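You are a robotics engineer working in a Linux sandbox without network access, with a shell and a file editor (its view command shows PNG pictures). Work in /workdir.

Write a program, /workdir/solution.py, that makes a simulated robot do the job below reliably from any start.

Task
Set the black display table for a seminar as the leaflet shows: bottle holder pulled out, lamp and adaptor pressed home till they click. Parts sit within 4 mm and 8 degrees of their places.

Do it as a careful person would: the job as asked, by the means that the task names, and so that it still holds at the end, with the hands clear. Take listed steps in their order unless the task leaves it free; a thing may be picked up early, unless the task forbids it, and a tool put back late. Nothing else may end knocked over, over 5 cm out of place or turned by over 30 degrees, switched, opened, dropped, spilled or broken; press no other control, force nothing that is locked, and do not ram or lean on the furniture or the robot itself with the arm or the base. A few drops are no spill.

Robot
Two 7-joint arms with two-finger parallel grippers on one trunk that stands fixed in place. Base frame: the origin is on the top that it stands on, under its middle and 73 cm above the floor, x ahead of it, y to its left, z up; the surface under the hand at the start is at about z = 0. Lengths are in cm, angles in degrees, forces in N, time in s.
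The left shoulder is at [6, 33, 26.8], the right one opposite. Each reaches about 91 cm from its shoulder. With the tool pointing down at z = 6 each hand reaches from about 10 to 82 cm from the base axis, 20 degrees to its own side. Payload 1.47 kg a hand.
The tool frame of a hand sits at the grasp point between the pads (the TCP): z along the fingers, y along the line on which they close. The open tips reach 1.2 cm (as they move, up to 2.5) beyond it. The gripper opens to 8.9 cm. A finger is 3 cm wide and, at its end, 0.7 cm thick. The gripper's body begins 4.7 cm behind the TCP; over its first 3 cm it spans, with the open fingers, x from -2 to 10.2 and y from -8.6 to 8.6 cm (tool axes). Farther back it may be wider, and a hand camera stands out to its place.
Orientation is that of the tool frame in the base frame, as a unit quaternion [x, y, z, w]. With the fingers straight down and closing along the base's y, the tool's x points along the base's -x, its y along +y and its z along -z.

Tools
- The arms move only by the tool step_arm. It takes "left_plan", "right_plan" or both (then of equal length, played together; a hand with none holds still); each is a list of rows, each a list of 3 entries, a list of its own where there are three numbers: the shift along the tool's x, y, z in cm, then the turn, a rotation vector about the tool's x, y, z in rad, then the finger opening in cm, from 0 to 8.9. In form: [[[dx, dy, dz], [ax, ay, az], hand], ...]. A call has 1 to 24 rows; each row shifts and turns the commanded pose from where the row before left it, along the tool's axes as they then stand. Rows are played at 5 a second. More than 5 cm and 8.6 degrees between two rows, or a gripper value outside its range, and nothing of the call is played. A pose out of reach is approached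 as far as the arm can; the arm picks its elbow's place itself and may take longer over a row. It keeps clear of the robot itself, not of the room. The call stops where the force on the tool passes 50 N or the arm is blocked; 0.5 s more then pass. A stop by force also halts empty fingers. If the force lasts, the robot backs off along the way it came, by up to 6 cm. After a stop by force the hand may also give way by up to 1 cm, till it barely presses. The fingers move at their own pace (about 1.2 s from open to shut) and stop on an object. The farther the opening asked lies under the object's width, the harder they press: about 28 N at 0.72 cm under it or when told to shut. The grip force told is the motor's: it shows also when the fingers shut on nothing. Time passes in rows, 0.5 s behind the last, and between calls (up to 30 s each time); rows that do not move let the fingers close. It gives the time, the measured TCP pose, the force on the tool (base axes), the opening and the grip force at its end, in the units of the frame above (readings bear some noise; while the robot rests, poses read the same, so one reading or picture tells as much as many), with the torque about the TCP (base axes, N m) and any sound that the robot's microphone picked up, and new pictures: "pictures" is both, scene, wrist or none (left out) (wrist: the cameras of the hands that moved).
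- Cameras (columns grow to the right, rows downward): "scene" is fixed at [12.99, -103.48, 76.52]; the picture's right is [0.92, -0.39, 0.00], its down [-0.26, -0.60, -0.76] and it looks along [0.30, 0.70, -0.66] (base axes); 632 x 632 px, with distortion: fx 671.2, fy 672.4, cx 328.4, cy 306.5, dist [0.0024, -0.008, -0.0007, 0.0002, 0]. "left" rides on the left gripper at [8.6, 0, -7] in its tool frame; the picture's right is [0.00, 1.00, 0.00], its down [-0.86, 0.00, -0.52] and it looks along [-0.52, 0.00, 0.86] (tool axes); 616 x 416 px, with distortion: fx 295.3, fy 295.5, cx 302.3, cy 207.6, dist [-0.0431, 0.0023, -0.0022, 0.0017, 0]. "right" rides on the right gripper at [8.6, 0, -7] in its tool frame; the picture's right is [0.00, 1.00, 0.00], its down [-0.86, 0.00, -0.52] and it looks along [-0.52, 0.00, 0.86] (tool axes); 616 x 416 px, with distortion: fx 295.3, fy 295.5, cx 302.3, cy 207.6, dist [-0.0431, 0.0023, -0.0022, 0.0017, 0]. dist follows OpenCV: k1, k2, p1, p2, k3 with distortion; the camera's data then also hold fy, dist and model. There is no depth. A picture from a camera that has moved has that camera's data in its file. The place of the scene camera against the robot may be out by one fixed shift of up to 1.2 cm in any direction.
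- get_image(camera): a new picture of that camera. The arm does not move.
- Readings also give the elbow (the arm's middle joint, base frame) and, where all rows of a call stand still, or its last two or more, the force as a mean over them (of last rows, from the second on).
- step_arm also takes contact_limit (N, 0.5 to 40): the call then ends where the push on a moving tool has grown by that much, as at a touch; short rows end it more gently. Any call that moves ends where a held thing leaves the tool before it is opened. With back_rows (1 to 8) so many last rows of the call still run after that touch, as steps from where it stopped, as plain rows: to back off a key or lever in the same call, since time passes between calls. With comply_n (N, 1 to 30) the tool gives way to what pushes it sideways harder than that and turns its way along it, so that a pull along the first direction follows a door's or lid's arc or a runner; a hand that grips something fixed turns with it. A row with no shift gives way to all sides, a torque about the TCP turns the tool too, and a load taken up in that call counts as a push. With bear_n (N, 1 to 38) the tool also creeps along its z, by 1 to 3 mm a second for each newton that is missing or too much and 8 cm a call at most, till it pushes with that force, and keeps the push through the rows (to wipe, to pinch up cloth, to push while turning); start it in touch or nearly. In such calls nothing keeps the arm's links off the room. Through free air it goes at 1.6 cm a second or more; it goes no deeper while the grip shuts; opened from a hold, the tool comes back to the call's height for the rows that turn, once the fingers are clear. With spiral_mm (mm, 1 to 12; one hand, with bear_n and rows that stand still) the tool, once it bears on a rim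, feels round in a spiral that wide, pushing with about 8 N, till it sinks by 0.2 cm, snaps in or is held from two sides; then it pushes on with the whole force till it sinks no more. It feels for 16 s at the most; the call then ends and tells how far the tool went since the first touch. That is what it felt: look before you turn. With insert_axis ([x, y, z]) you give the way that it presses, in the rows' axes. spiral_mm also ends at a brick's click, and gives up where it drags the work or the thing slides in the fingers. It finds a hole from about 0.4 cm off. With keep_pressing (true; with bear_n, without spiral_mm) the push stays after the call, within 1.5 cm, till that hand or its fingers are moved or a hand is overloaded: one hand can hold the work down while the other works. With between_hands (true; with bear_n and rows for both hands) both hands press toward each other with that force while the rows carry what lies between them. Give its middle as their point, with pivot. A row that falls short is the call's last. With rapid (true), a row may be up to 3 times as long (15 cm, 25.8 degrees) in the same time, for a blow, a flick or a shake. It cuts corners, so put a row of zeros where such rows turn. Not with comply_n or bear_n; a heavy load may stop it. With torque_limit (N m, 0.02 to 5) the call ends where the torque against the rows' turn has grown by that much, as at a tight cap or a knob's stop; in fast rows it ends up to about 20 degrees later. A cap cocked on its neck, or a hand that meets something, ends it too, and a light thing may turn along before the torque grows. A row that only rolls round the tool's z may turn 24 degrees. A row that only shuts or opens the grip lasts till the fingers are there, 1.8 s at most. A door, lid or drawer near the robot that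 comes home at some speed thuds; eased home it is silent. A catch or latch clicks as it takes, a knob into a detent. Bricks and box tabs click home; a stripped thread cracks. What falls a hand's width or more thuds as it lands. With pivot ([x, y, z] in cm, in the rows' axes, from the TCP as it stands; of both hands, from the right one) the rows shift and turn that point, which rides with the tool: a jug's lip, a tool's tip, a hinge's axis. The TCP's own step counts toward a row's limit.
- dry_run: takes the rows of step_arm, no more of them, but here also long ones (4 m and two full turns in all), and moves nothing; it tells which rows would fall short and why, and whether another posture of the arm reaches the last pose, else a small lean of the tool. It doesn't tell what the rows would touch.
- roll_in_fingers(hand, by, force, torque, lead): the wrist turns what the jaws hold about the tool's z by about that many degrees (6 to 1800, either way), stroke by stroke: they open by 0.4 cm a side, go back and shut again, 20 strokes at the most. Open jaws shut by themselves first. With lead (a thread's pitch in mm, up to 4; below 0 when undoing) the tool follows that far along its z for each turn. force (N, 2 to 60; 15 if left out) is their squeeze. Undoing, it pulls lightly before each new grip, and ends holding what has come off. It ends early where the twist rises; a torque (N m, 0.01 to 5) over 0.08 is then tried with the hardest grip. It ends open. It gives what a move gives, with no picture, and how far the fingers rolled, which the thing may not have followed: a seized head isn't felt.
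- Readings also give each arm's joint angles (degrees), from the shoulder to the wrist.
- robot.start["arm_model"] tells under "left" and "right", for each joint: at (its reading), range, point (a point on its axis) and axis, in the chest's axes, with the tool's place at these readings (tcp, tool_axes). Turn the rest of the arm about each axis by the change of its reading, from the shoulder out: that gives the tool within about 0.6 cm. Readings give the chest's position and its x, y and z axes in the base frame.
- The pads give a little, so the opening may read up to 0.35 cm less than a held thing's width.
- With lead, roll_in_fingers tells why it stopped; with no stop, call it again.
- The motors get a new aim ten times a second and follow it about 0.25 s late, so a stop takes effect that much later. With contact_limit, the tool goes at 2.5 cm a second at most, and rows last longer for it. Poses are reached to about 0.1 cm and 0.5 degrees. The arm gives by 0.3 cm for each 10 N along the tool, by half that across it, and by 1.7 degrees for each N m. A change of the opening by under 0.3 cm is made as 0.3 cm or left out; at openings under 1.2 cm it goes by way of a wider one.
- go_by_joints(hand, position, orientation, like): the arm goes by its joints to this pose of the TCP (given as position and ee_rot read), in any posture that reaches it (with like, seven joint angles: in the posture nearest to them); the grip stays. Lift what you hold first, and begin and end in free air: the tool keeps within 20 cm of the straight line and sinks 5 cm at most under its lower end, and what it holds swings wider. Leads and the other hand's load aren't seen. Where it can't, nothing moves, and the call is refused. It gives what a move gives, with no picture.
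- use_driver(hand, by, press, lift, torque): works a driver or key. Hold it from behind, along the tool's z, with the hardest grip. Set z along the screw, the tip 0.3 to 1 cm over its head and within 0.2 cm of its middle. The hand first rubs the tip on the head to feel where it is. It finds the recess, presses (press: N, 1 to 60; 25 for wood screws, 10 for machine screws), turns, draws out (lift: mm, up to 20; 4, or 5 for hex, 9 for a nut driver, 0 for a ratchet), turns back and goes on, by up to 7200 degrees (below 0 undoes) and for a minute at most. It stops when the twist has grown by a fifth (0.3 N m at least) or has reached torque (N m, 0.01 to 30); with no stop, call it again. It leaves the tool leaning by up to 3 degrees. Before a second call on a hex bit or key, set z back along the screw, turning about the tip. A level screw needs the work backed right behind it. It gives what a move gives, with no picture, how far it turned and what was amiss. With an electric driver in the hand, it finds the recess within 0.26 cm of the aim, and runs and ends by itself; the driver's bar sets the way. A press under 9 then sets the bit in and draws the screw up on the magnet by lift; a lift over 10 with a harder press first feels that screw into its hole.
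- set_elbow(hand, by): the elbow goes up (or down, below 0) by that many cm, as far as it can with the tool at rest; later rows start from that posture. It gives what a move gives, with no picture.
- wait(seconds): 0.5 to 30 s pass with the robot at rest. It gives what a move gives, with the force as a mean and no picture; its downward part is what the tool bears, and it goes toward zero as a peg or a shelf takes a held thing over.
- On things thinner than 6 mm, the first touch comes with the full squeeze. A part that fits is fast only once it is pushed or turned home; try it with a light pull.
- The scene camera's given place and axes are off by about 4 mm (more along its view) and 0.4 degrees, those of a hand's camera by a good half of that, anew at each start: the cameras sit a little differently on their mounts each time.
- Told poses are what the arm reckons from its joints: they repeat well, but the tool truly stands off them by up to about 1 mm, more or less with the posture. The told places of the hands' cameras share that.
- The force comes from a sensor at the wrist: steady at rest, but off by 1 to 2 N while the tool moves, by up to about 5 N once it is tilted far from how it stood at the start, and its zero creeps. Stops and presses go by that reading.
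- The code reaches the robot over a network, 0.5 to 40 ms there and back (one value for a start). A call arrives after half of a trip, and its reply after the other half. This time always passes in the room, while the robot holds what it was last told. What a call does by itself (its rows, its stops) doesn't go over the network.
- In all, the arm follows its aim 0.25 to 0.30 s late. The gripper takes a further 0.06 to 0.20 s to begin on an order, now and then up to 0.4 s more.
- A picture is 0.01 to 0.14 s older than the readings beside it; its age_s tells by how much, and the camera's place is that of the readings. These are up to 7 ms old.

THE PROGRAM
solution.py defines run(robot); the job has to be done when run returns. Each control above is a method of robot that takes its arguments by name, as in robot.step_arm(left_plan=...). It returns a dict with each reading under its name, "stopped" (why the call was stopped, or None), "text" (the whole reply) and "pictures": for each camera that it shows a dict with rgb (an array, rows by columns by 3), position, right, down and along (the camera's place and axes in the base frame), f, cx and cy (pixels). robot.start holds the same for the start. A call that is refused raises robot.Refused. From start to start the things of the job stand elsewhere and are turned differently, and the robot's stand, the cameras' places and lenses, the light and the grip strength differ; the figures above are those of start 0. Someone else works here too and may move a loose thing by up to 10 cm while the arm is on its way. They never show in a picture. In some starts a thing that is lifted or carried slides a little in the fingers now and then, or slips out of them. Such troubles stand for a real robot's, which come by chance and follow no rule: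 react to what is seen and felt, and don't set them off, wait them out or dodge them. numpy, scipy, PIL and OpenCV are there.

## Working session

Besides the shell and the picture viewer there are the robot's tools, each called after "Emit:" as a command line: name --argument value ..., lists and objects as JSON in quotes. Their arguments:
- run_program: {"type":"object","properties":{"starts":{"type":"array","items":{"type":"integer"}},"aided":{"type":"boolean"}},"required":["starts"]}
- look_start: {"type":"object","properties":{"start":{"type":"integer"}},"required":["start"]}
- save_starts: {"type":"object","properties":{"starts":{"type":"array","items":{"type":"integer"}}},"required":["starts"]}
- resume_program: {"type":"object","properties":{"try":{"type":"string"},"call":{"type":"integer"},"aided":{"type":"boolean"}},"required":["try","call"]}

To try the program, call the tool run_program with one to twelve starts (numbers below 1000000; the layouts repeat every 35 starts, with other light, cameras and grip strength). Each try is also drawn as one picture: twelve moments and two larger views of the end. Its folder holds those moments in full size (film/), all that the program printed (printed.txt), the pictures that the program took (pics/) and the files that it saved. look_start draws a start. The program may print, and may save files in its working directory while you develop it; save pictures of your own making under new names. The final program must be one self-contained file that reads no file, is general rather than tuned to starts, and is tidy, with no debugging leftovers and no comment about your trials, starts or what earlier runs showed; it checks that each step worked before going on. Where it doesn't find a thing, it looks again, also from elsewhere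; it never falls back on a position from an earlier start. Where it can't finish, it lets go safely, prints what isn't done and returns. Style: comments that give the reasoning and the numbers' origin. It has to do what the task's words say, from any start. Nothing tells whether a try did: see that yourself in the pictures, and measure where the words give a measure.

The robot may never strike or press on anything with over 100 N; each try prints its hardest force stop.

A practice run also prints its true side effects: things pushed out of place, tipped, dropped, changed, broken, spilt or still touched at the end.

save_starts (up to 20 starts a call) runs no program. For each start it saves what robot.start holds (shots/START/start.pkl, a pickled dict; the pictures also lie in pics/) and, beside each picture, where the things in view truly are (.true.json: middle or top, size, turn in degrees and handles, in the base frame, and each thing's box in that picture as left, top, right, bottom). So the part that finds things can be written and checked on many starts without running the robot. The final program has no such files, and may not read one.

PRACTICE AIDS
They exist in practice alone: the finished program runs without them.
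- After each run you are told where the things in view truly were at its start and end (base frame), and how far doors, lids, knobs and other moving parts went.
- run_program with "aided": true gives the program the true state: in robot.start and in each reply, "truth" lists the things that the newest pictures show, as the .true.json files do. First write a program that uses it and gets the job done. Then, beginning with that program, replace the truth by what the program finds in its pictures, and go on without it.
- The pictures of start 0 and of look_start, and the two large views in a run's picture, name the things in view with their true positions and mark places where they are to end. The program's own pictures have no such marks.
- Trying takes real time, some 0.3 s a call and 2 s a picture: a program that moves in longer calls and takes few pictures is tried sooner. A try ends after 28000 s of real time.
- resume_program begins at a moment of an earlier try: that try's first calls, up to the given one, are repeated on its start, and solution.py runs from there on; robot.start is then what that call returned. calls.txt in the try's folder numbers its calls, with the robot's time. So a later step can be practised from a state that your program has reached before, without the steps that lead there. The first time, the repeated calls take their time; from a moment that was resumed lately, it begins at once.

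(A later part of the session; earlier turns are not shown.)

```bash
cd /workdir; cat src/70_sight.py
```

```text
# ---------------------------------------------------------------------------
# Looking
# ---------------------------------------------------------------------------

# A look at a point from distance cm, the tool turned by yaw. At a pitch of 15 degrees
# the camera looks down steeply, at -10 from 41 degrees off the vertical.
View = collections.namedtuple("View", "hands point yaw distance pitch", defaults=[15])

# Each hand looks over its side of the table and of the worktop, from four directions.
TOUR = [View(["right"], (6, -28, 6), -70, 40), View(["right"], (3, -14, 6), 180, 36),
        View(["right"], (2, -10, 6), 70, 36), View(["right"], (-8, -15, 6), 0, 38),
        View(["left"], (12, 30, 6), 70, 40), View(["left"], (3, 10, 6), 180, 36),
        View(["left"], (3, 8, 6), -70, 36), View(["left"], (-6, 22, 6), 10, 38)]
OVERVIEW = [View(HANDS, (5, -14, 9), 0, 36), View(HANDS, (3, 10, 9), 0, 36), View(HANDS, (5, -6, 9), 180, 38)]
REACH = Box((-32, -49, 0), (32, 49, 0))   # where this job's things can be, in the table's frame
STANDS = ("marker board", "device block", "adaptor rest")
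SEEN, PLAIN = 0.4, 0.55   # support from which a fit counts, and from which no better one is sought


class Sight:
    """Keeps the scene's poses true to what the hands' cameras show."""

    def __init__(self, scene):
        self.scene, self.parts, self.table = scene, scene.parts, scene.table

    def boxes(self, *without):
        """All that may hide a thing from a camera."""
        boxes = [box for part in self.parts.values() if part not in without for box in part.placed()]
        return boxes + [box.placed(arm.pose @ arm.hold) for arm in self.scene.arms
                        if arm.held and arm.held not in without for box in arm.held.boxes]

    def take(self, views, frame=np.eye(4)):
        """The pictures from those of the views that an arm can get to, or near."""
        shots = []
        for view in views:
            obstacles = self.scene.obstacles()
            arms = sorted((arm for arm in self.scene.arms if arm.hand in view.hands), key=lambda arm: arm.is_parked)
            for aside, arm in itertools.product((0, 20, -20, 40, -40), arms):
                turned = turn("z", view.yaw + aside) @ DOWN @ turn("y", view.pitch)
                found = arm.posture([viewpoint(turned, carry(frame, view.point), view.distance)], obstacles, hand_spheres(WIDE))
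                if found:
                    self.scene.go(arm, found[0], WIDE)
                    shots.append(arm.look())
                    break
        return shots

    # -- The first look round -----------------------------------------------

    def survey(self):
        shots = self.find_table()
        shots += self.take(TOUR, self.table.pose)
        self.table.pose = calibrate(self.table.shape, self.table.pose, shots, self.boxes(self.table))
        self.balance(shots)
        leaflet, holder = self.parts["leaflet"], self.parts["bottle holder"]
        leaflet.pose = fit(leaflet.shape, leaflet.pose, shots, [], spread(0.3, 0.5, yaw=1)).pose
        holder.pose = self.table.pose @ at(0, HOLDER_Y)
        # Tall things first, as they hide the low ones.
        names = ("tablet", "phone", "bottle", "first marker", "second marker", "lamp post",
                 "pen block", "lamp head", "adaptor")
        missing = [self.parts[name] for name in names if not self.locate(self.parts[name], shots)]
        self.search(missing, shots=shots)
        if self.parts["adaptor rest"].pose is None:
            self.locate(self.parts["adaptor rest"], shots)

    def find_table(self):
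        """Find the table and the leaflet on it from high up, clear of whatever stands there."""
        def best_fit(part, poses, spreads):
            fits = [fit(part.shape, pose, shots, [], spreads, leaps=3) for pose in poses]
            return max((found for found in fits if found.support > SEEN and found.count > 40),
                       key=lambda found: found.support, default=None)

        leaflet, shots = self.parts["leaflet"], []
        for wide in (22, 8, 36):
            shots += self.take([View(["left"], (26, wide, 6), 0, 50, 18), View(["right"], (26, -wide, 6), 0, 50, 18)])
            seen = sightings(self.table.shape.faces, range(-15, 16, 3), Box((0, -75, 0), (60, 55, 0)), 0, shots, [])
            table = best_fit(self.table, [pose for pose, _ in seen], spread(0.8, 0.8, yaw=1.5))
            # The leaflet stands somewhere behind the socket.
            sheet = table and best_fit(leaflet, [table.pose @ at(x, y) for x in (16, 19, 22) for y in range(-9, 10, 3)],
                                       spread(1, 1.5, yaw=5))
            if sheet:
                self.table.pose, leaflet.pose = table.pose, sheet.pose
                return shots
        raise Trouble("the table with its leaflet is not to be seen")

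    def balance(self, shots):
        """Take each camera's colour cast out by the white socket plate."""
        plate = carry(self.table.pose @ at(*SOCKET), [(x, y, TOP + 0.3) for x in (-3.2, 3.2) for y in range(-3, 4)])
        boxes = self.boxes(self.table)
        for arm in self.scene.arms:
            whites = [colour for shot in shots if shot.camera is arm.camera
                      for colour in pick(shot.smooth, shot.project(plate))[shot.sees(plate, boxes)]]
            if whites:
                arm.camera.gain = 200 / np.median(whites, axis=0)

    # -- Finding a part wherever it is ---------------------------------------

    def guesses(self, part, stance, shots, fallen):
        """Poses that the part may have in this stance, each with its merit."""
        upright = stance is part.stances[0]
        outline = np.vstack([face.corners for face in stance.faces]) * [1, 1, 0]
        # The outline is tried in turns that move its ends by 0.6 cm.
        yaws = np.arange(0, min(180, 360 / len(part.alike)) if upright else 360, np.degrees(0.6 / length(outline).max()))
        # A square face does not tell to which side of it the rest of a lying part is.
        middle = outline.mean(axis=0)
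        sides = [at(*middle) @ turn("z", yaw) @ at(*-middle) @ stance.turned
                 for yaw in ([0] if upright else range(0, 360, 90 if np.ptp(outline, axis=0).max() < 8 else 180))]
        floors = part.floors if upright else (0, TOP, *[STAND] * part.is_thin)
        for floor in floors if fallen or not part.is_thin else [STAND]:
            for pose, merit in sightings(stance.faces, yaws, REACH.placed(self.table.pose), floor + stance.level,
                                         shots, self.boxes(part)):
                yield from ((pose @ side, merit) for side in sides)
        if upright and fallen and (seat := self.scene.seats[part.name]).base.pose is not None:
            yield seat.rest, 0.7
        if upright and part.stand is not None:
            yield part.stand, 0.7
        if upright and part.name == "lamp post":
            # It is thin and grey, and easily missed; but it shares a board with the markers.
            yield from ((board @ at(*COLLARS[0], STAND + stance.level - board[2, 3]), 0.7) for board in self.boards())

    def has_room(self, part, pose):
        """Only in its own seat or in a stand can a part be sunk into another thing."""
        if part.name in self.scene.seats and self.scene.seats[part.name].is_near(pose):
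            return True
        stands = [self.parts[name] for name in STANDS if part.name not in STANDS]
        return Obstacles([WORKTOP, *self.boxes(part, *stands)]).clearances(moved_spheres(pose, part.spheres)).min() > -0.4

    def is_propped(self, part, pose):
        """Whether something is near enough to the part's raised side to hold it there."""
        spheres = moved_spheres(pose, part.spheres)
        high = spheres[spheres[:, 2] > spheres[:, 2].min() + 0.8]
        return (self.scene.obstacles(part).clearances(high) < 0.6).any() if len(high) else False

    def locate(self, part, shots, fallen=False):
        """Find the part in these pictures. Unless it may have fallen, it is taken
        to stand if so it plainly can."""
        part.pose, part.shots, boxes, fits = None, shots, self.boxes(part), []
        for stance in part.stances:
            for pose, merit in self.guesses(part, stance, shots, fallen):
                found = fit(part.shape, pose, shots, boxes, spread(0.5, 0.5, yaw=5))
                if fallen and found.support < 0.9:
                    tilted = fit(part.shape, found.pose, shots, boxes, spread(0.5, 0.5, 0.7, 6, 6, 4), leaps=3)
                    if tilted.support > found.support + (0.06 if self.is_propped(part, tilted.pose) else 0.25):
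                        found = tilted
                # Pale edges lie about everywhere, so a lying part has to show plainly.
                shows = found.support > (SEEN if found.pose[2, 2] > 0.99 else PLAIN) and found.count > 100
                if shows and self.has_room(part, found.pose):
                    fits.append((found.support * merit, found))
            if not fallen and any(found.support > PLAIN for _, found in fits):
                break
        if fits:
            # Of the fits at the likeliest place, the one that explains the most edges.
            likeliest = max(fits, key=lambda both: both[0])[1].pose
            part.pose = max((found for _, found in fits if gap(found.pose, likeliest)[0] < 2.5),
                            key=lambda found: (found.support - 0.35) * found.count).pose
        return bool(fits)

    def missing(self, shots, parts):
        """Those of the parts that these pictures should show in their places, and do not."""
        fits = [(part, fit(part.shape, part.pose, shots, self.boxes(part), spread(0.3, 0.3, yaw=3)))
                for part in parts if part.pose is not None]
        return [part for part, found in fits if found.count > 60 and found.support < 0.25]

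    def search(self, parts, shots=(), fallen=False):
        """Look for the parts from more and more sides: where they were, then all over."""
        shots, rounds = list(shots), [TOUR[:4], TOUR[4:]]
        rounds += [[view._replace(yaw=view.yaw + 50, pitch=5) for view in views] for views in rounds]
        for part in parts:
            if part.pose is not None:
                x, y, _ = place_of(inverse(self.table.pose) @ part.pose)
                rounds.insert(0, [View(HANDS, (x, y, 4), yaw, 36, 5) for yaw in (0, 90, 180, 270)])
                part.pose = None
        for views in rounds:
            if parts:
                shots += self.take(views, self.table.pose)
                # What moved one part may have moved others.
                parts = parts + self.missing(shots, self.scene.loose)
                for part in parts:
                    part.pose = None
                parts = [part for part in parts if not self.locate(part, shots, fallen)]
        if parts:
            raise Trouble(f"the {parts[0].name} is not to be seen")
        self.place_stands()
        for part in self.scene.loose:
            if part.tell and part.shots and part.pose is not None:
                self.tell_ends(part)

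    def tell_ends(self, part):
        """Settle which way round the part is, with looks from its sides if need be."""
        def weigh(shots):
            return np.array([sum(part.tell(part.pose @ flip, shot, self.boxes(part)) for shot in shots) for flip in flips])

        flips = [flip for flip in part.flips if flip is part.flips[0] or self.has_room(part, part.pose @ flip)]
        heading = yaw_of(part.pose @ inverse(part.stance.turned))
        views = [View(HANDS, place_of(part.pose), heading + yaw, distance, pitch) for yaw, distance, pitch in
                 [(90, 36, -5), (-90, 36, -5), (90, 32, -20), (-90, 32, -20), (0, 32, -20), (180, 32, -20)]]
        evidence = weigh(part.shots)
        while views and (evidence > evidence.max() - 1.4).sum() > 1:
            evidence = evidence + weigh(self.take([views.pop(0)]))
        part.turn_by(flips[evidence.argmax()])
        part.shots = []

    def place_stands(self):
        """The wooden stands are placed by what stands in them, while all of that does."""
        tablet, phone, post, adaptor = (self.parts[name] for name in ("tablet", "phone", "lamp post", "adaptor"))
        if tablet.stands_at(STAND) and phone.stands_at(STAND):
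            x, y, _ = place_of(tablet.pose + phone.pose) / 2
            self.parts["device block"].pose = flat(x, y, yaw_of(tablet.pose), 1.5)
        if post.stands_at(STAND) and (boards := self.boards()):
            self.parts["marker board"].pose = min(boards, key=lambda board: gap(board, post.pose)[0])
        if adaptor.stands_at(REST):
            self.parts["adaptor rest"].pose = flat(*place_of(adaptor.pose)[:2], yaw_of(adaptor.pose), 1.25)

    def boards(self):
        """The two ways in which the marker board may lie under both markers."""
        markers = self.parts["first marker"], self.parts["second marker"]
        if not all(marker.stands_at(STAND) for marker in markers):
            return []
        one, two = (place_of(marker.pose) for marker in markers)
        row = flat(*(one + two)[:2] / 2, np.degrees(np.arctan2(*(two - one)[1::-1])), 1.8)
        return [row @ turn("z", yaw) @ at(*-np.mean(COLLARS[1:], axis=0)) for yaw in (0, 180)]

    # -- Close looks --------------------------------------------------------

    def check(self, part, arm):
        """Refit a resting part from where the hand is. Gives False if it is seen to be gone."""
        found = fit(part.shape, part.pose, [arm.look()], self.boxes(part),
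                    spread(0 if part.is_end_on(arm.pose) else 0.25, 0.25, yaw=3), level_frame(part.pose))
        if found.support > SEEN and found.count > 15:
            part.pose = found.pose
        return found.support > SEEN or found.count <= 15

    def confirm(self, seat, arm):
        """Whether the part that the arm has just left rests in its seat. Failing a good
        view from where the hand is, it looks from across; a long part shows both ends only so."""
        part, shots = seat.part, [] if seat.part.is_end_on(arm.pose) and not seat.clicks else [arm.look()]
        spreads = spread(0.3, 0.05, 0.05, roll=3, yaw=0.3) if seat.leans else spread(0.15, 0.15, 0.05, 1.5, 1.5, 2)
        foot = level_frame(part.pose @ at(0, 0, part.boxes[0].low[2] + seat.depth / 2))
        across = yaw_of(part.pose) % 180 - 90
        for yaw in (None, across, across + 180):
            if yaw is not None:
                shots += self.take([View(HANDS, place_of(part.pose), yaw, 30)])
            found = fit(part.shape, part.pose, shots, self.boxes(part), spreads, foot, leaps=2)
            if found.support > SEEN and found.count > 15:
                part.pose = at(*-self.drift(seat, shots)) @ found.pose
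                return True
        return False

    def fit_held(self, arm, shot, spreads, leaps=0, slid=0.0):
        """Fit the held part. The pads keep it centred and square between them."""
        # The frame lies in the pads' plane, its z as far up as that allows.
        x, _, z = arm.pose[2, :3]
        frame = arm.pose @ turn("y", np.degrees(np.arctan2(x, z)))
        pose = raised(arm.pose @ arm.hold, -slid * frame[2, 2], frame[:3, 2])
        return fit(arm.held.shape, pose, [shot], self.boxes(arm.held), spreads, frame, leaps)

    def settle_hold(self, arm):
        """See where along the pads the part is, while it still rests at a known height."""
        found = self.fit_held(arm, arm.look(), spread(0 if arm.held.is_end_on(arm.pose) else 0.1, 0.02))
        if found.support > SEEN and found.count > 15:
            arm.hold = inverse(arm.pose) @ found.pose

    def in_hand(self, arm, shot):
        """See whether the part has slid down in the fingers. One picture tells depth
        poorly, so that is believed only where it fits clearly better."""
        firm = self.fit_held(arm, shot, spread(0.02, 0.02, 0.02))
        slid = max((self.fit_held(arm, shot, spread(0.05, 0.02, 0.4, pitch=1), 2, down) for down in (0, 0.8, 1.6, 2.4)),
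                   key=lambda found: found.support * (found.count > 15))
        if slid.support > max(SEEN, firm.support + 0.08) and slid.count > 15:
            arm.hold = inverse(arm.pose) @ slid.pose

    def aim(self, arm, seat):
        """Refit the held part, and give the shift to be added to its way into the seat.
        A device, seen edge-on, would only be misjudged."""
        shot = arm.look()
        if not seat.leans:
            self.in_hand(arm, shot)
        return self.drift(seat, [shot])

    def drift(self, seat, shots):
        """How far the seat lies in these pictures from where it is thought to be:
        the hand stands up to 1 mm off its reading, and its camera with it."""
        guide = self.table if seat.base.name == "lamp post" else seat.base
        place = place_of(seat.pose)
        found = fit(guide.shape, guide.pose, shots, self.boxes(guide), spread(0.1, 0.1, yaw=0.1), at(*place))
        if found.support > SEEN and found.count > 15:
            return carry(found.pose @ inverse(guide.pose), place) - place
        return np.zeros(3)
```

```bash
cd /workdir; cat src/80_job.py
```

```text
# ---------------------------------------------------------------------------
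# The job
# ---------------------------------------------------------------------------

TOUCH = 3.0    # N: a little over the 2 N by which the force reading is off while the tool moves
PUSH = 35.0    # N: push fits take 24 N at the most, and the robot stops at 50 N
TIGHT = 4.0    # a Plan that costs more than this is worth a look for a better one
TRIES = 7


class Job:
    def __init__(self, robot):
        self.rig = Rig(robot)
        self.scene = Scene(self.rig)
        self.sight = Sight(self.scene)
        self.holder = self.scene.parts["bottle holder"]
        self.origins = []    # the Seat from which the held part was taken, if it can go back there
        self.busy = None     # the part being moved, which is sought anew after any trouble
        self.aim = None      # the arm at work, and the tool pose that it is bound for

    # -- Taking a part ------------------------------------------------------

    def take(self, seat, rough=False):
        """Pick up the seat's part, and give the arm that holds it."""
        part = self.busy = seat.part
        for _ in range(TRIES):
            plan = self.scene.plan(seat, rough)
            if plan is None:
                raise Trouble(f"no hand gets at the {part.name}")
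            if self.close_in(plan, part):
                self.clamp(plan.arm, part, plan.grip)
                self.lift(plan.arm)
                return plan.arm
        raise Trouble(f"the {part.name} was elsewhere each time the hand came")

    def close_in(self, plan, part):
        """Bring the fingers just over the part, looking from above and again from there.
        If it is a little off the place that the plan was made for, give False."""
        arm, grip, planned = plan.arm, plan.grip, part.pose
        self.aim = arm, planned @ grip.tool
        self.scene.go(arm, plan.joints, grip.width + SPARE)
        above, up = arm.pose, part.up
        top = max((box.corners @ up).max() for box in part.placed())
        tips = (moved_spheres(planned @ grip.tool, arm.outline())[:FINGER_SPHERES, :3] @ up).min()
        for _ in range(2):
            seen = self.sight.check(part, arm)
            distance, angle = part.offset(planned)
            if not seen or distance > 0.6 or angle > 8:
                arm.slide(above)
                if not seen:
                    raise Trouble(f"the {part.name} is no longer where it was")
                return False
            arm.slide(raised(part.pose @ grip.tool, top + 1.2 - tips, up), pace=1)
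        return True

    def clamp(self, arm, part, grip):
        over = arm.pose
        if arm.slide(part.pose @ grip.tool, pace=0.4, contact_limit=TOUCH + 1):
            arm.slide(raised(over, 5, part.up), pace=1)
            raise Blocked(f"the fingers met something at the {part.name}")
        arm.grip(0)
        if abs(arm.opening - grip.width) > 0.45:
            felt = arm.opening
            arm.grip(grip.width + SPARE)
            arm.slide(over, raised(over, 5, part.up), pace=1)
            raise Trouble(f"the {part.name} was not gripped: the fingers shut to {felt:.1f} cm")
        # The pads turn and centre the part between them; along them it stays where it was seen.
        x, _, z = place_of(inverse(arm.pose) @ part.pose) - place_of(inverse(grip.tool))
        arm.held, arm.hold, arm.width = part, at(x, 0, z) @ inverse(grip.tool), arm.opening

    def lift(self, arm):
        part = arm.held
        shift, up = self.scene.way_out(part), part.up
        if part.is_thin and part.stand is None and part.stands_at(STAND):
            part.stand = part.pose
        origin = Seat.stop(part, self.scene.table, at(*shift) @ part.pose if shift.any() else part.pose)
        self.origins = [origin] if up[2] > 0.99 else []
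        self.sight.settle_hold(arm)
        part.pose, self.scene.seats[part.name].clicked = None, False
        out = at(*shift) @ raised(arm.pose, 0.3, up)
        arm.slide(out, raised(out, VIEW_RISE, up), pace=1)
        self.still_held(arm)

    @staticmethod
    def still_held(arm):
        if arm.is_empty:
            raise Trouble(f"the {arm.held.name} slipped out of the fingers")

    # -- Putting it in its place --------------------------------------------

    def put(self, arm, seat):
        found = self.scene.way_to_leave(arm, seat, arm.hold, arm.width, self.scene.beside(seat))
        if found is None:
            raise Trouble(f"the {arm.hand} hand does not get the {seat.part.name} to its place")
        way, alike = found
        self.aim = arm, seat.pose @ alike @ inverse(arm.hold)
        self.scene.go(arm, way.joints, arm.asked)
        above = arm.pose
        for again in (False, True, True):
            if again and seat.ledge:
                self.try_length(arm, seat, alike)
            if self.insert(arm, seat, alike, grope=not seat.leans and (again or not seat.ledge)):
                self.release(arm, seat)
                return
            arm.slide(raised(arm.pose, above[2, 3] - arm.pose[2, 3]), pace=0.5)
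        raise Trouble(f"the {seat.part.name} did not go home")

    def try_length(self, arm, seat, alike):
        """The camera sees a thin part end-on, and a slide in the fingers hardly shows.
        So its foot is set lightly on the table's top, whose height is known."""
        foot = seat.part.boxes[0].placed(seat.pose).corners[:, 2].min()
        spot = at(*-seat.ledge * seat.base.pose[:3, 0]) @ raised(seat.pose, TOP - foot) @ alike @ inverse(arm.hold)
        arm.slide(raised(spot, arm.pose[2, 3] - spot[2, 3]), pace=0.5)
        if arm.slide(raised(spot, -1.5), pace=0.25, contact_limit=TOUCH):
            arm.hold = arm.hold @ at(0, 0, spot[2, 3] - arm.pose[2, 3])
        arm.slide(raised(arm.pose, 1.5), pace=0.5)

    def insert(self, arm, seat, alike, grope):
        """One go at bringing the held part home; if it meets the rim, it may grope
        round for the hole. Gives whether it got there."""
        def lower(rise, pace, force):
            arm.slide(at(*shift) @ raised(seat.pose, rise) @ alike @ inverse(arm.hold), pace=pace, contact_limit=force)
            self.still_held(arm)

        def short():
            return (arm.pose @ arm.hold)[2, 3] - seat.pose[2, 3]

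        self.still_held(arm)
        for rise in (1.0, 0.4):
            shift = self.sight.aim(arm, seat)
            lower(seat.depth + rise, 0.4, TOUCH + 1)
        free, clicks = arm.force, self.rig.clicks
        lower(-0.5, 0.25, TOUCH)
        if short() > 0.3 and not seat.ledge:
            # It may be home all the same, having slid down in the fingers.
            self.sight.in_hand(arm, arm.look())
        if short() > 0.3:
            lower(-0.5, 0.2, 2 * TOUCH)
        if grope and seat.depth and short() > seat.depth - 0.6:
            arm.stand(2, bear_n=8, spiral_mm=5, insert_axis=(-arm.pose[2, :3]).tolist())
        if seat.clicks and short() < seat.depth - 0.25:
            self.press(arm, free, clicks)
        seat.clicked = self.rig.clicks > clicks
        home = seat.clicked if seat.clicks else short() < 0.3
        self.ease(arm, free)
        return home

    def press(self, arm, free, clicks):
        """Push straight down, 6 N harder each time, till it clicks and bears 20 N."""
        for _ in range(20):
            if (arm.force - free)[2] > (20 if self.rig.clicks > clicks else PUSH):
                break
            arm.nudge(-6 / STIFFNESS * UP)

    @staticmethod
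    def ease(arm, free):
        """Take the push off, so that the hand does not lunge when the fingers open."""
        for _ in range(4):
            push = (arm.force - free)[2]
            if push > 2:
                arm.nudge(min(push - 1, 15) / STIFFNESS * UP)

    def release(self, arm, seat):
        part, arm.held = arm.held, None
        part.pose = at(*(place_of(arm.pose @ arm.hold) - place_of(seat.pose)) * [1, 1, 0]) @ seat.rest
        (_, opening), *onward = seat.parting(arm.pose, arm.width)
        arm.grip(opening)
        for number, (pose, opening) in enumerate(onward, 1):
            arm.slide(pose, pace=1.5 if number == len(onward) else 0.3, opening=opening)
        if not self.sight.confirm(seat, arm):
            raise Trouble(f"the {part.name} did not stay where it was put")
        self.busy = None

    # -- The steps ----------------------------------------------------------

    def make_room(self, planner):
        """The planner's plan. If the tall bottle spoils that, it is put aside first."""
        plan, bottle = planner(), self.scene.seats["bottle"]
        if plan is None or plan.cost > TIGHT:
            without = planner(ignoring=[bottle.part])
            if without and (plan is None or without.cost < plan.cost - 2) and (stop := self.scene.detour(bottle)):
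                self.put(self.take(stop[1]), stop[1])
                plan = planner()
        return plan

    def install(self, seat):
        if seat.filled:
            # It may have slipped out of the fingers straight into its place.
            return
        plan = self.make_room(functools.partial(self.scene.plan, seat))
        for _ in range(3):
            stop = (plan is None or plan.cost > 2 * TIGHT) and self.scene.detour(seat)
            if not stop or (plan and plan.cost < stop[0] + 2):
                break
            self.put(self.take(stop[1], rough=True), stop[1])
            plan = self.scene.plan(seat)
        self.put(self.take(seat), seat)

    def pull_holder(self):
        holder, table = self.holder, self.scene.table
        plan = self.make_room(self.scene.plan_pull)
        if plan is None:
            raise Trouble("no hand gets at the bottle holder's knob")
        arm = plan.arm
        self.aim = arm, holder.pose @ plan.grip.tool
        self.scene.go(arm, plan.joints, plan.grip.width + SPARE)
        self.sight.check(holder, arm)
        arm.slide(raised(holder.pose @ plan.grip.tool, 3), pace=1)
        self.clamp(arm, holder, plan.grip)
        arm.held, free = None, arm.force
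        arm.slide(table.pose @ at(-HOLDER_TRAVEL - 0.5, HOLDER_Y) @ inverse(arm.hold), pace=0.4, contact_limit=12)
        out = min(HOLDER_TRAVEL, -carry(inverse(table.pose), place_of(arm.pose @ arm.hold))[0])
        holder.pose = table.pose @ at(-out, HOLDER_Y)
        arm.nudge((arm.force - free) / (2 * STIFFNESS))
        arm.grip(plan.grip.width + SPARE)
        arm.slide(raised(arm.pose, VIEW_RISE), pace=1.5)
        if not (self.sight.check(holder, arm) and self.holder_is_out):
            raise Trouble("the bottle holder is not all the way out")

    @property
    def holder_is_out(self):
        return (self.holder.pose is not None
                and place_of(inverse(self.scene.table.pose) @ self.holder.pose)[0] < 0.4 - HOLDER_TRAVEL)

    def start(self):
        """Draw both hands up and back, as one may begin close to the leaflet, and look round."""
        for arm in self.scene.arms:
            x, _, z = place_of(arm.pose)
            with contextlib.suppress(Blocked):
                arm.slide(at(min(30 - x, 0), 0, max(38 - z, 0)) @ arm.pose, pace=3)
        self.sight.survey()

    def inspect(self):
        """Look the table over, and find whatever is no longer in its place."""
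        shots = self.sight.take(OVERVIEW, self.scene.table.pose)
        self.sight.search(self.sight.missing(shots, self.scene.loose), shots, fallen=True)

    # -- When something goes wrong ------------------------------------------

    def let_go(self, arm):
        """Free the hand: the part goes back to where it was taken, else to a free place."""
        part = arm.held
        for stop in itertools.islice(itertools.chain(self.origins, *self.scene.stops(part, part.stances[0])), 12):
            with contextlib.suppress(Trouble):
                # The part may still be in a hole. If it is fast there, it stays.
                if not arm.held or arm.is_empty or self.draw_out(arm):
                    break
                self.put(arm, stop)
        if arm.held:
            if not arm.is_empty:
                arm.slide(raised(arm.pose, -arm.pose[2, 3]), pace=0.4, contact_limit=TOUCH)
                arm.grip(arm.width + SPARE)
            part.pose, arm.held = arm.pose @ arm.hold, None
            arm.slide(raised(arm.pose, max(SKY - arm.pose[2, 3], 0)), pace=1)

    @staticmethod
    def draw_out(arm):
        """Raise the held part till it is clear of every hole. Gives a reason if it does not come."""
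        spheres = moved_spheres(arm.pose @ arm.hold, arm.held.spheres)
        low = (spheres[:, 2] - spheres[:, 3]).min()
        return arm.slide(raised(arm.pose, 6 if low < CARRY + 1 or 17 < low < SKY + 1 else 0), pace=0.5, contact_limit=10)

    def attempt(self, step):
        """Try a step again and again. Gives whether it worked."""
        for _ in range(TRIES):
            try:
                if self.busy:
                    self.sight.search([part for part in self.scene.loose if part is self.busy or part.pose is None], fallen=True)
                    self.busy = None
                step()
                return True
            except Trouble as trouble:
                print(f"Trouble: {trouble}")
                if isinstance(trouble, Blocked) and self.aim:
                    self.scene.blocked.append(self.aim)
                self.aim = None
                for arm in self.scene.arms:
                    if arm.held:
                        with contextlib.suppress(Trouble):
                            self.let_go(arm)
                if isinstance(trouble, Struck):
                    # The room is not as thought, and the same move would hit it again.
                    break
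        return False

    def to_do(self):
        """The steps that are not done, in the leaflet's order, by name."""
        steps = {}
        for name, seat in self.scene.seats.items():
            if seat.base is self.holder and not self.holder_is_out:
                steps["pull the bottle holder out"] = self.pull_holder
            if not seat.filled:
                steps[f"put the {name} in its place"] = functools.partial(self.install, seat)
        return steps

    def run(self):
        going = self.attempt(self.start)
        # Twice as many rounds as the job has steps leave room to do some over.
        for _ in range(2 * len(self.to_do())):
            if going and self.to_do():
                going = self.attempt(next(iter(self.to_do().values()))) and (self.to_do() or self.attempt(self.inspect))
        for arm in self.scene.arms:
            with contextlib.suppress(Trouble):
                arm.park(self.scene.obstacles())
        for name in self.to_do():
            print(f"Not done: {name}")


def run(robot):
    Job(robot).run()
```

```bash
cd /workdir; cat dev/build.py dev/ed.py dev/rec.py dev/spy.py dev/drop.py dev/sum.sh
```

```text
import glob,sys
def source(dev=(), skip=()):
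    return '\n\n'.join(open(f).read() for f in sorted(glob.glob('/workdir/src/*.py')) if not any(s in f for s in skip)) + ''.join('\n\n'+open('/workdir/dev/'+d).read() for d in dev)
def load(dev=()):
    import types
    m=types.ModuleType('sol'); src=source(dev); open('/tmp/sol_built.py','w').write(src)
    exec(compile(src,'/tmp/sol_built.py','exec'),m.__dict__); sys.modules['sol']=m; return m
if __name__=='__main__':
    open('/workdir/solution.py','w').write(source(sys.argv[1:]))
def sub(p,*pairs):
    p='/workdir/src/'+p.replace('.py','')+'.py' if not p.startswith('/') else p
    s=open(p).read()
    for a,b in zip(pairs[::2],pairs[1::2]):
        assert s.count(a)==1,(p,a,s.count(a))
        s=s.replace(a,b)
    open(p,'w').write(s)
# ---- development only: recorder
import pickle as _pickle, builtins as _b, time as _time
_log = None
def say(*a):
    global _log
    _log = _log or open('log.txt', 'w')
    _b.print(*[np.round(x, 2).tolist() if isinstance(x, np.ndarray) else (round(float(x), 2) if isinstance(x, (float, np.floating)) else x) for x in a], file=_log, flush=True)
class Recorder:
    def __init__(s, robot):
        s.r = robot; s.Refused = robot.Refused; s.start = robot.start; s.f = open('calls.pkl', 'wb'); s.n = 0; s.truth = {}; s.all = []; s.last = []
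        s.keep('start', {}, robot.start)
    def keep(s, name, a, r):
        d = dict(r)
        d['pictures'] = {c: {**p, 'rgb': cv2.imencode('.png', p['rgb'], [cv2.IMWRITE_PNG_COMPRESSION, 1])[1]} for c, p in (r.get('pictures') or {}).items()}
        _pickle.dump((name, a, d), s.f); s.f.flush()
        if r.get('truth') and r.get('pictures'): s.last = r['truth']; s.all += r['truth']
        for t in r.get('truth') or []: s.truth[t['name']] = t
    def __getattr__(s, name):
        def f(**a):
            try: r = getattr(s.r, name)(**a)
            except s.Refused as e:
                _pickle.dump((name, a, str(e)), s.f); say('   REFUSED', name, str(e)); raise
            s.n += 1; s.keep(name, a, r)
            extra = [l for l in r['text'].split('\n') if not l.startswith(('clock', 'left_', 'right_', 'chest', 'left joints', 'right joints', 'pictures', 'taken'))]
            extra = [l.replace('the force on the tool changed by as much as was asked; the commanded pose now lies on the row\'s line, as far along as the tool got', 'TOUCH') for l in extra]
            if extra: say('   #', s.n, name, r.get('clock'), ' | '.join(extra)[:420])
            return r
        return f
def tpose(t):
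    return flat(t['centre'][0], t['centre'][1], t['yaw'], t['centre'][2])
# ---- development only: logging against the truth (never fed back into the program)
import traceback as _tb
NAMES = {'pen block':'pen block','adaptor':'mains adaptor','lamp post':'lamp post','lamp head':'lamp head','bottle':'small bottle','tablet':'display tablet','phone':'phone',
  'first marker':'board marker','second marker':'board marker','adaptor rest':'adaptor rest'}
_R = None; _fits = []
def _err(name, pose, frame=None):
    ts = [t for t in _R.last if t['name'] == NAMES.get(name)] or [t for t in _R.all[::-1] if t['name'] == NAMES.get(name)][:2 if 'marker' in name else 1]
    if not ts or pose is None: return ''
    t = min(ts, key=lambda t: length(np.array(t['centre']) - place_of(pose)))
    d = place_of(pose) - t['centre']
    if frame is not None: d = d @ frame[:3, :3]
    dy = (yaw_of(pose) - t['yaw'] + 45) % 90 - 45 if name not in ('bottle', 'first marker', 'second marker') else 0
    return 'err %s yaw %.1f tilt %s' % (np.round(d, 2).tolist(), dy, t['tilt'])
def _wrap(cls, name, after=None, before=None):
    f = getattr(cls, name) if cls else globals()[name]
    def g(*a, **k):
        if before: before(*a, **k)
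        r = f(*a, **k)
        if after: after(r, *a, **k)
        return r
    setattr(cls, name, g) if cls else globals().__setitem__(name, g)
_notes = []
def _note(kind, part, arm, **k):
    _notes.append(dict(kind=kind, part=part.name, n=_R.n, hand=arm.hand, held=arm.held and arm.held.name, hold=None if arm.hold is None else arm.hold.copy(),
        poses={n: None if p.pose is None else p.pose.copy() for n, p in _job.scene.parts.items()}, cams={a.hand: (a.camera.error, a.camera.gain) for a in _job.scene.arms}, **k))
_wrap(None, 'fit', lambda r, *a, **k: _fits.append(r))
_sup = lambda i=-1: '%.2f/%d' % _fits[i][1:]
_wrap(Sight, 'check', lambda r, s, part, arm: say(' ', _R.n, 'check', part.name, r, _sup(), _err(part.name, part.pose) or place_of(inverse(s.table.pose) @ part.pose)), lambda s, part, arm: _note('check', part, arm))
_held = lambda arm: ('moved', place_of(arm.hold) - place_of(_notes[-1]['hold']), 'ang', gap(arm.hold, _notes[-1]['hold'])[1], _err(arm.held.name, arm.pose @ arm.hold, arm.pose))
_wrap(Sight, 'in_hand', lambda r, s, arm, shot: say(' ', _R.n, 'hand', _sup(-5), '%.2f' % max(f.support for f in _fits[-4:]), *_held(arm)), lambda s, arm, shot: _note('hand', arm.held, arm))
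_wrap(Sight, 'settle_hold', lambda r, s, arm: say(' ', _R.n, 'rest', _sup(), *_held(arm)), lambda s, arm: _note('check', arm.held, arm))
_wrap(Sight, 'confirm', lambda r, s, seat, arm: (say(' ', _R.n, 'confirm', seat.part.name, r, _sup(), 'off %.2f %.1f' % seat.part.offset(seat.rest), _err(seat.part.name, seat.part.pose)), _note('confirm', seat.part, arm)))
_wrap(Sight, 'aim', lambda r, s, arm, seat: say('      shift', r, _sup(), *([_err(arm.held.name, arm.pose @ arm.hold, arm.pose)] if seat.leans else [])), lambda s, arm, seat: seat.leans and _note('hand', arm.held, arm))
_wrap(Sight, 'locate', lambda r, s, part, shots, fallen=False: say(' ', _R.n, 'locate', part.name, len(shots), r and (np.round(place_of(inverse(s.table.pose) @ part.pose), 1).tolist(), 'up', np.round(part.pose[2, :3], 2).tolist()), _err(part.name, part.pose)))
_wrap(Sight, 'tell_ends', lambda r, s, part: say(' ', _R.n, 'ends', part.name, yaw_of(part.pose), _R.truth.get(NAMES[part.name], {}).get('yaw')))
_wrap(Job, 'install', None, lambda s, seat: say('==', seat.part.name, _R.n, s.rig.reading.get('clock'), 'cpu', _time.process_time()))
_wrap(Job, 'pull_holder', None, lambda s: say('== pull', _R.n))
_wrap(Job, 'close_in', None, lambda s, plan, part: say('  plan', part.name, plan.arm.hand, plan.cost, 'width', plan.grip.width, 'tilt', np.degrees(np.arccos(-(part.pose @ plan.grip.tool)[2, 2]))))
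_wrap(Job, 'insert', lambda r, s, arm, seat, alike, grope: say(' ', _R.n, 'insert', r, 'off', place_of(arm.pose @ arm.hold) - place_of(seat.pose)))
_wrap(Arm, 'play', lambda r, arm, rows, **o: 'spiral_mm' in o and say('      SPIRAL', place_of(arm.pose)))
_wrap(Job, 'try_length', lambda r, s, arm, *a: say(' ', _R.n, 'LENGTH', place_of(arm.hold) - place_of(_notes[-1]['hold'])))
_wrap(Sight, 'missing', lambda r, s, shots, parts: r and say('  MISSING', [p.name for p in r]))
_wrap(Job, 'let_go', None, lambda s, arm: say('  LETGO', arm.held.name, arm.is_empty, place_of(arm.pose)))
_wrap(Scene, 'detour', lambda r, s, seat: say('  detour', seat.part.name, r and (round(r[0], 1), np.round(place_of(r[1].pose), 1).tolist())))
def print(*a): say('!!', _R.n, *a); _b.print(*a)
def _judge():
    h = [t for t in _R.all if t['name'] == 'display table bottle holder']
    if not h: return
    _R.get_image(camera='scene'); tb = flat(h[0]['centre'][0] - 5.8, h[0]['centre'][1] - HOLDER_Y, 0); out = []
    for name, seat in _job.scene.seats.items():
        if 'second' in name: continue
        for t in [t for t in _R.last if t['name'] == NAMES[name]] or [t for t in _R.all if t['name'] == NAMES[name]][-1:]:
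            out.append('%s %s y%d t%d' % (name.split()[-1][:4], np.round(carry(inverse(tb), t['centre']), 1).tolist(), t['yaw'], t['tilt']))
    say('JUDGE', '; '.join(out).replace(', ', ','))
def run(robot):
    global _R, _job
    _R = Recorder(robot); _job = Job(_R)
    try: _job.run(); _judge()
    except Exception: say(_tb.format_exc()); raise
    finally: _pickle.dump(_notes, open('notes.pkl', 'wb')); say('END', _job.rig.reading.get('clock'), 'cpu', _time.process_time())
# ---- development only: open the fingers once for each chosen part, to practise the recovery
DROP = globals().get('DROP') or list(NAMES)
_dropped = set(); _rng = None; _when = {}
def _drop(arm, moving=None):
    part = arm.held; _dropped.add(part.name); z = place_of(arm.pose @ arm.hold)
    if moving is None: arm.grip(arm.width + 0.8)
    else: arm.play([[(arm.pose[:3, :3].T @ moving).tolist(), [0, 0, 0], o] for o in (0, arm.width + 0.8, arm.width + 0.8)]); arm.asked = arm.width + 0.8
    arm.rig.call('wait', seconds=1.5); arm.grip(0)
    _R.get_image(camera='scene'); ts = [t for t in _R.last if t['name'] == NAMES[part.name]]; tb = inverse(_job.scene.table.pose)
    say('DROPPED', part.name, _R.n, 'from', np.round(carry(tb, z)).tolist(), 'to', [(np.round(carry(tb, t['centre']), 1).tolist(), t['yaw'], t['tilt']) for t in ts])
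    if arm.is_empty: raise Trouble(f'the {part.name} was let fall')
def _due(arm, phase):
    global _rng
    _rng = _rng or np.random.default_rng(int(_R.start['pictures']['scene']['rgb'].astype(int).sum()) + globals().get('SEED', 0))
    if not arm.held or arm.held.name not in DROP or arm.held.name in _dropped: return False
    return _when.setdefault(arm.held.name, str(_rng.choice(['lift', 'way', 'way', 'way']))) == phase
_wrap(Job, 'lift', lambda r, s, arm: _due(arm, 'lift') and _drop(arm))
_travel = Arm.travel
def _travel_drop(arm, goal, obstacles):
    if _due(arm, 'way'):
        way = [arm.joints] + (arm.route(goal, obstacles) or [goal]); u = _rng.uniform(0.1, 0.95) * (len(way) - 1); k = int(u)
        mid = way[k] + (u - k) * (way[k + 1] - way[k])
        for node in way[1:k + 1] + [mid]: _travel(arm, node, obstacles)
        _drop(arm)
    _travel(arm, goal, obstacles)
Arm.travel = _travel_drop
# give up a step sooner, and go on with the others
_skip = set(); _to_do = Job.to_do; _attempt = Job.attempt; _said = []
def _todo(s): return {k: v for k, v in _to_do(s).items() if k not in _skip}
Job.to_do = _todo
class _Enough(Exception): pass
_print = print
def print(*a):
    _print(*a); _said.append(a[0])
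    if ('no hand gets' in a[0] or 'not to be seen' in a[0]) and not any(arm.held for arm in _job.scene.arms): raise _Enough
def _att(s, step):
    name = next(iter(s.to_do()), None)
    try:
        if _attempt(s, step): return True
    except _Enough: pass
    if step in (s.start, s.inspect): return False
    say('GAVEUP', name); _skip.add(name); s.busy = s.aim = None
    if 'block' in name: _skip.update(['put the first marker in its place', 'put the second marker in its place'])
    if 'post' in name: _skip.add('put the lamp head in its place')
    if 'pull' in name: _skip.add('put the bottle in its place')
    return True
Job.attempt = _att
#!/bin/bash
# short digest of runs
for d in "$@"; do echo "## $(basename $d) $(grep END $d/log.txt)"
grep -E "^!!|DROPPED|GAVEUP|LETGO|LENGTH|MISSING|detour|REFUSED|Error|SPIRAL|insert False|confirm.*False|check.*False|heard: .*thud|force stop|locate.*tilt [1-9]|^== " $d/log.txt | sed -E 's/^== ([a-z ]+) [0-9]+ .*/=\1/; s/ +SPIRAL.*/sp/; s/; the commanded pose.*//; s/ +REFUSED.*/REF/; s/the (left|right) arm did not arrive: stopped \((left|right) hand\): //; s/, /,/g' | cut -c1-150 | awk '/^=|^sp|^REF/{printf "%s ",$0; next}{printf "\n   %s\n",$0}' | grep -v "^$"; echo
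grep -E "^ +[0-9]+ hand" $d/log.txt | sed -E 's/^ +([0-9]+) .*moved \[([^]]*)\] ang ([0-9.]+) err \[([^]]*)\].*/\1,\2,\3,\4/' | awk -F, '{if ($4*$4>0.05||$6*$6+$7*$7+$8*$8>0.07) printf "(#%s dz%s a%s e%s%s%s) ", $1,$4,$5,$6,$7,$8}'
grep JUDGE $d/log.txt | sed -E 's/ y-?[0-9]+ t[0-3];/;/g' | cut -c1-260; done | grep -v "^$"
```

```bash
cd /workdir; cat dev/dry.py dev/fall.py dev/ep.py dev/nd.py; ls runs | wc -l; du -sh runs; df -h . | tail -1
```

```text
"""dry.py layouts... : the whole job's planning on a kinematic stand-in, with true places and no pictures"""
import sys,time,pickle; sys.path.insert(0,'/workdir/dev')
import build,numpy as np
S=build.load(); R=S.Rotation
TR=pickle.load(open('/workdir/dev/truths.pkl','rb'))
NAMES={'pen block':'pen block','adaptor':'mains adaptor','lamp post':'lamp post','lamp head':'lamp head','bottle':'small bottle','tablet':'display tablet','phone':'phone','marker board':'marker board','device block':'device block','adaptor rest':'adaptor rest'}
def load_truth(sc,things):
    by={}
    for t in things[::-1]:
        if t['name']=='board marker':
            m=by.setdefault('markers',[])
            if all(S.length(np.array(t['centre'])-o['centre'])>1 for o in m) and t['centre'][2]<8: m.append(t)
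        else: by[t['name']]=t
    P=sc.parts; tp=lambda t:S.flat(*t['centre'][:2],t['yaw'],t['centre'][2])@S.turn('x',90*(t['tilt']>45))
    h=by['display table bottle holder']['centre']; P['table'].pose=S.flat(h[0]-5.8,h[1]-S.HOLDER_Y,0); P['bottle holder'].pose=P['table'].pose@S.at(0,S.HOLDER_Y)
    lf=min((t for t in things if t['name']=='leaflet'),key=lambda t:abs(t['centre'][1]-P['table'].pose[1,3]),default=None); P['leaflet'].pose=S.flat(*lf['centre'][:2],lf['yaw']+90)@S.at(-9.65) if lf and abs(lf['centre'][1]-P['table'].pose[1,3])<15 else P['table'].pose@S.at(18)
    for k,v in NAMES.items():
        if v in by: P[k].pose=tp(by[v])
    if P['device block'].pose is not None: P['device block'].pose=P['device block'].pose@S.turn('z',90)
    for k,t in zip(('first marker','second marker'),by['markers']): P[k].pose=tp(t)
    if P['bottle'].pose is None: P['bottle'].pose=P['table'].pose@S.at(-18,24,8.3)
class Robot:
    class Refused(Exception): pass
    def __init__(s,i):
        s.start=pickle.load(open(f'/workdir/shots/{i}/start.pkl','rb')); s.ch={h:S.Chain(s.start,h) for h in S.HANDS}
        s.q={h:np.radians(s.start[h+'_joint angles']) for h in S.HANDS}; s.op={h:8.9 for h in S.HANDS}; s.hops=0; s.floor=0
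    def reply(s):
        r={'stopped':None,'pictures':{}}
        for h in S.HANDS:
            t=s.ch[h].forward(s.q[h])[0]; r[h+'_position']=t[:3,3]; r[h+'_ee_rot']=R.from_matrix(t[:3,:3]).as_quat(); r[h+'_joint angles']=np.degrees(s.q[h]); r[h+'_opening']=s.op[h]
        return r
    def go_by_joints(s,hand,position,orientation,like): s.q[hand]=np.radians(like); s.hops+=1; return s.reply()
    def step_arm(s,**a):
        h='left' if 'left_plan' in a else 'right'; t=s.ch[h].forward(s.q[h])[0]
        for sh,rv,op in a[h+'_plan']:
            t=t@S.twist([*sh,*rv]); q=next((q for k in (1,.8,.5,0) if (q:=s.ch[h].follow(t,s.q[h]*[1,1,k,1,1,1,1])) is not None and np.abs(q-s.q[h]).max()<1),None); s.op[h]=max(op,s.floor if op==0 else 0)
            if q is not None and s.ch[h].room(q)>1: s.q[h]=q
        return s.reply()
    def wait(s,**a): return s.reply()
def stub(job,rb,out):
    sc=job.scene; si=job.sight
    S.Arm.look=lambda arm:None
    si.check=lambda *a:True; si.settle_hold=lambda *a:None; si.missing=lambda *a:[]; si.place_stands=lambda:None
    def search(parts,*a,**k):
        if parts: si.take(S.TOUR[:1],sc.table.pose)
    si.search=search
    def confirm(seat,arm):
        if seat.leans and not si.take([S.View(S.HANDS,S.place_of(seat.part.pose),0,30)]): out.append('noview')
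        return True
    si.confirm=confirm
    clamp=job.clamp
    def clamp2(arm,part,grip): rb.floor=grip.width; clamp(arm,part,grip)
    job.clamp=clamp2
    def insert(arm,seat,alike,grope):
        arm.slide(seat.pose@alike@S.inverse(arm.hold)); seat.clicked=True
        if seat is not sc.seats[seat.part.name]: out.append('->%s'%S.place_of(seat.pose).round().astype(int).tolist())
        return True
    job.insert=insert
    if not hasattr(S.Arm,'hop0'): S.Arm.hop0=S.Arm.hop
    def hop(arm,joints):
        if arm.held:
            T=arm.chain.forward(np.linspace(arm.joints,joints,8))[0]; sp=S.moved_spheres(T@arm.hold,arm.held.spheres); z=(sp[...,2]-sp[...,3]).min(axis=1).max()
            if out[-1][0]=='^': z=max(z,float(out.pop()[1:]))
            out.append('^%.0f'%z)
        S.Arm.hop0(arm,joints)
    S.Arm.hop=hop
    ci=job.close_in
    def close_in(plan,part): out.append('%s:%s%.1f'%(part.name.split()[-1][:4],plan.arm.hand[0],plan.cost)); return ci(plan,part)
    job.close_in=close_in
    S.print=lambda *a:out.append('!!'+' '.join(a).replace('Trouble: ',''))
def dry(i,change=None):
    rb=Robot(i); job=S.Job(rb); job.rig.reading.update(rb.reply()); sc=job.scene; si=job.sight; out=[]
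    def survey():
        load_truth(sc,TR[i]); change and change(sc); n=len(si.take(S.TOUR,sc.table.pose)); n<8 and out.append(f'tour{n}')
    si.survey=survey; stub(job,rb,out)
    t0=time.time(); job.run(); print(i,' '.join(out).replace(', ',','),'| hops',rb.hops,'%.0fs'%(time.time()-t0),flush=True)
    return job
if __name__=='__main__':
    for i in map(int,sys.argv[1:]):
        try: dry(i)
        except KeyError as e: print(i,'incomplete',e)
"""fall.py part n seed : dry recovery from made-up fallen poses"""
from dry import *
import dry as D
name=sys.argv[1]; N=int(sys.argv[2]); seed=int(sys.argv[3]) if len(sys.argv)>3 else 0
only=[int(a) for a in sys.argv[4:]]
for k in range(seed,seed+N):
    rng=np.random.default_rng(k); i=int(rng.choice([j for j in range(35) if j!=20]))
    rb=Robot(i); job=S.Job(rb); job.rig.reading.update(rb.reply()); sc=job.scene; out=[]
    try: load_truth(sc,TR[i])
    except KeyError: continue
    D.stub(job,rb,out)
    for h in S.HANDS: rb.q[h]=job.rig.arms[h].parked.copy()
    job.rig.reading.update(rb.reply())
    for n,seat in sc.seats.items():
        if seat.base.name=='bottle holder': seat.base.pose=sc.table.pose@S.at(-S.HOLDER_TRAVEL,S.HOLDER_Y)
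        if n==name: break
        seat.part.pose=seat.rest; seat.clicked=True
    part=seat.part; src=S.place_of(part.pose).copy(); dst=S.place_of(seat.pose)
    if S.STAND in part.floors: part.stand=part.pose
    ob=sc.obstacles(part); body=np.vstack([S.MAST]+[a.spheres()[:5] for a in sc.arms])
    cands=[j for j,s in enumerate(part.stances) if s.level<3.5 and (not only or j in only)]
    while True:
        j=int(rng.choice(cands)); st=part.stances[j]; u=rng.choice([0,rng.random()]); xy=(src+(dst-src)*u)[:2]+rng.normal(0,7,2)
        loc=S.carry(S.inverse(sc.table.pose),[*xy,0]); z=S.TOP if loc[0]>1 and abs(loc[1])<26 else 0
        P=S.flat(*xy,rng.uniform(0,360),z+st.level)@st.turned; sp=S.moved_spheres(P,part.spheres)
        if xy[0]>0 and ob.clearances(sp).min()>-0.02 and S.sphere_gaps(sp,body)>0: break
    part.pose=P; t0=time.time()
    try: job.install(seat); ok='OK'
    except S.Trouble as e: ok='FAIL '+str(e)
    print(k,'L%d'%i,'st',j,'base',S.place_of(P).round().astype(int).tolist(),'tab',loc[:2].round().astype(int).tolist(),'yaw',round(S.yaw_of(P)),'|',' '.join(o for o in out if o[0]!='^').replace(', ',','),ok[:40],'%.0fs'%(time.time()-t0),flush=True)
"""ep.py : offline locate + tell on recorded fall episodes; overlays go to v/a.png"""
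from nd import *
import re
eps=[]
for d in sorted(g for a in sys.argv[1].split(',') for g in glob.glob('/workdir/runs/'+a)):
    L=open(d+'/log.txt').read().split('\n'); last=None
    for l in L:
        if m:=re.match(r'!! (\d+)',l): last=int(m[1])
        elif (m:=re.match(r' +(\d+) locate ([a-z ]+) (\d+) ',l)) and last is not None:
            if len(sys.argv)<3 or re.search(sys.argv[2],m[2]): eps.append((d,m[2],last,int(m[1])))
            last=None
ims=[]; runs={}
for d,name,n0,n1 in eps:
    if d not in runs: runs={d:Run(d)}
    R=runs[d]; note=[x for x in R.notes if x['n']<=n0][-1]; R.restore(note); sc=R.sc
    for a in sc.arms: a.held=None
    shots=[R.shot(n) for n in R.pics if n0<n<=n1 and R.C[n][1]['camera']!='scene']; part=sc.parts[name]; part.pose=None
    st=[x['poses'][name] for x in R.notes if x['poses'][name] is not None]; part.stand=st[0] if part.is_thin else None
    F=S.fit; log=[]; t0=time.time()
    def spy(*a,**k): r=F(*a,**k); log.append(r); return r
    S.fit=spy; ok=R.si.locate(part,shots,True); S.fit=F
    txt=f'{d[-12:]} {name} {n0}-{n1} {len(shots)} {time.time()-t0:.0f}s '
    if ok:
        f=next(f for f in log if f.pose is part.pose); txt+='%.2f/%d %s up %s'%(f.support,f.count,S.place_of(S.inverse(sc.table.pose)@part.pose).round(1),part.pose[2,:3])
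        if part.tell: txt+=' tell '+str([round(float(sum(part.tell(part.pose@fl,s,R.si.boxes(part)) for s in shots)),1) if R.si.has_room(part,part.pose@fl) else None for fl in part.flips])
        ts=[t for s in shots for t in s.truth if t['name']==NAMES[name] and S.length(S.place_of(part.pose)-t['centre'])<4]
        if ts: txt+=' err %s t%s'%((S.place_of(part.pose)-ts[-1]['centre']).round(1),ts[-1]['tilt'])
    else: txt+='NONE best '+str([(round(f.support,2),f.count,S.place_of(S.inverse(sc.table.pose)@f.pose).round().tolist()) for f in sorted((f for f in log if f.count>100),key=lambda f:-f.support)[:2]])
    print(len(ims),txt.replace('  ',' '),flush=True)
    s=shots[0]
    ims.append(cv2.resize(overlay(s,[(part.shape,part.pose,(0,0,255))],crop=(S.place_of(part.pose),70)) if ok else s.raw[...,::-1],(280,280)))
mont(ims,sys.argv[3] if len(sys.argv)>3 else '/workdir/v/a.png',6)
import sys,time; sys.path.insert(0,'/workdir/dev')
import build,numpy as np,glob,json,pickle,cv2; from calls import *
from mont import mont
np.set_printoptions(precision=2,suppress=True,linewidth=170)
S=build.load(['rec.py'])
NAMES = {'pen block':'pen block','adaptor':'mains adaptor','lamp post':'lamp post','lamp head':'lamp head','bottle':'small bottle','tablet':'display tablet','phone':'phone',
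  'first marker':'board marker','second marker':'board marker','adaptor rest':'adaptor rest'}
class Fake:
    class Refused(Exception): pass
    def __init__(s,start): s.start=start
class Run:
    def __init__(s,d):
        s.d=d=d if d.startswith('/') else glob.glob('/workdir/runs/'+d)[0]; s.C=numbered(d); s.notes=pickle.load(open(d+'/notes.pkl','rb'))
        s.rig=S.Rig(Fake(s.C[0][2])); s.sc=S.Scene(s.rig); s.si=S.Sight(s.sc); s.pics=[n for n,c in enumerate(s.C) if c[0]=='get_image']
        if s.notes: s.cams(s.notes[0])
    def cams(s,note):
        for h,(e,g) in note['cams'].items(): s.rig.arms[h].camera.error=e; s.rig.arms[h].camera.gain=g
    def at(s,n):
        s.rig.reading.update(next(c[2] for c in s.C[n::-1] if 'clock' in c[2]))
    def shot(s,n):
        c=s.C[n]; s.at(n); arm=s.rig.arms[c[1]['camera']]
        t=S.Shot(pic(c),arm.camera,arm.pose,arm.opening,arm.surroundings()); t.n=n; t.truth=c[2].get('truth') or []; return t
    def restore(s,note):
        """scene as before the note; gives part, arm, shot"""
        s.cams(note)
        for n,p in note['poses'].items(): s.sc.parts[n].pose=p
        for a in s.sc.arms: a.held=None
        arm=s.rig.arms[note['hand']]; arm.held=note['held'] and s.sc.parts[note['held']]; arm.hold=note['hold']
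        n=min(k for k in s.pics if k>=note['n']+(note['kind']=='check'))
        return s.sc.parts[note['part']],arm,s.shot(n)
    def true(s,shot,part,near):
        ts=[t for t in shot.truth if t['name']==NAMES.get(part.name)]
        if not ts: return None
        t=min(ts,key=lambda t:S.length(np.array(t['centre'])-S.place_of(near))); P=near.copy(); P[:3,3]=t['centre']; return P
def overlay(shot,items,boxes=(),crop=None,scale=2,gamma=.7):
    im=cv2.resize((255*(shot.raw[...,::-1]/255.)**gamma).astype(np.uint8),None,fx=scale,fy=scale,interpolation=cv2.INTER_CUBIC)
    for shape,pose,col in items:
        l=shot.lines(shape,pose,boxes)
        if len(l):
            for p in shot.project(S.carry(pose,l.points)): cv2.circle(im,tuple(np.round((p+.5)*scale-.5).astype(int)),1,col,-1)
    if crop is not None:
        c,r=crop; x,y=np.round(shot.project(np.array(c,float))*scale).astype(int); r=int(r*scale)
        im=cv2.copyMakeBorder(im,r,r,r,r,0); x=int(np.clip(x,0,616*scale)); y=int(np.clip(y,0,416*scale)); im=im[y:y+2*r,x:x+2*r].copy()
    cv2.putText(im,str(shot.n),(3,15),0,.5,(0,0,255),1)
    return im
49
2.0G	runs
/dev/vda        252G  3.6G   78G   5% /
```

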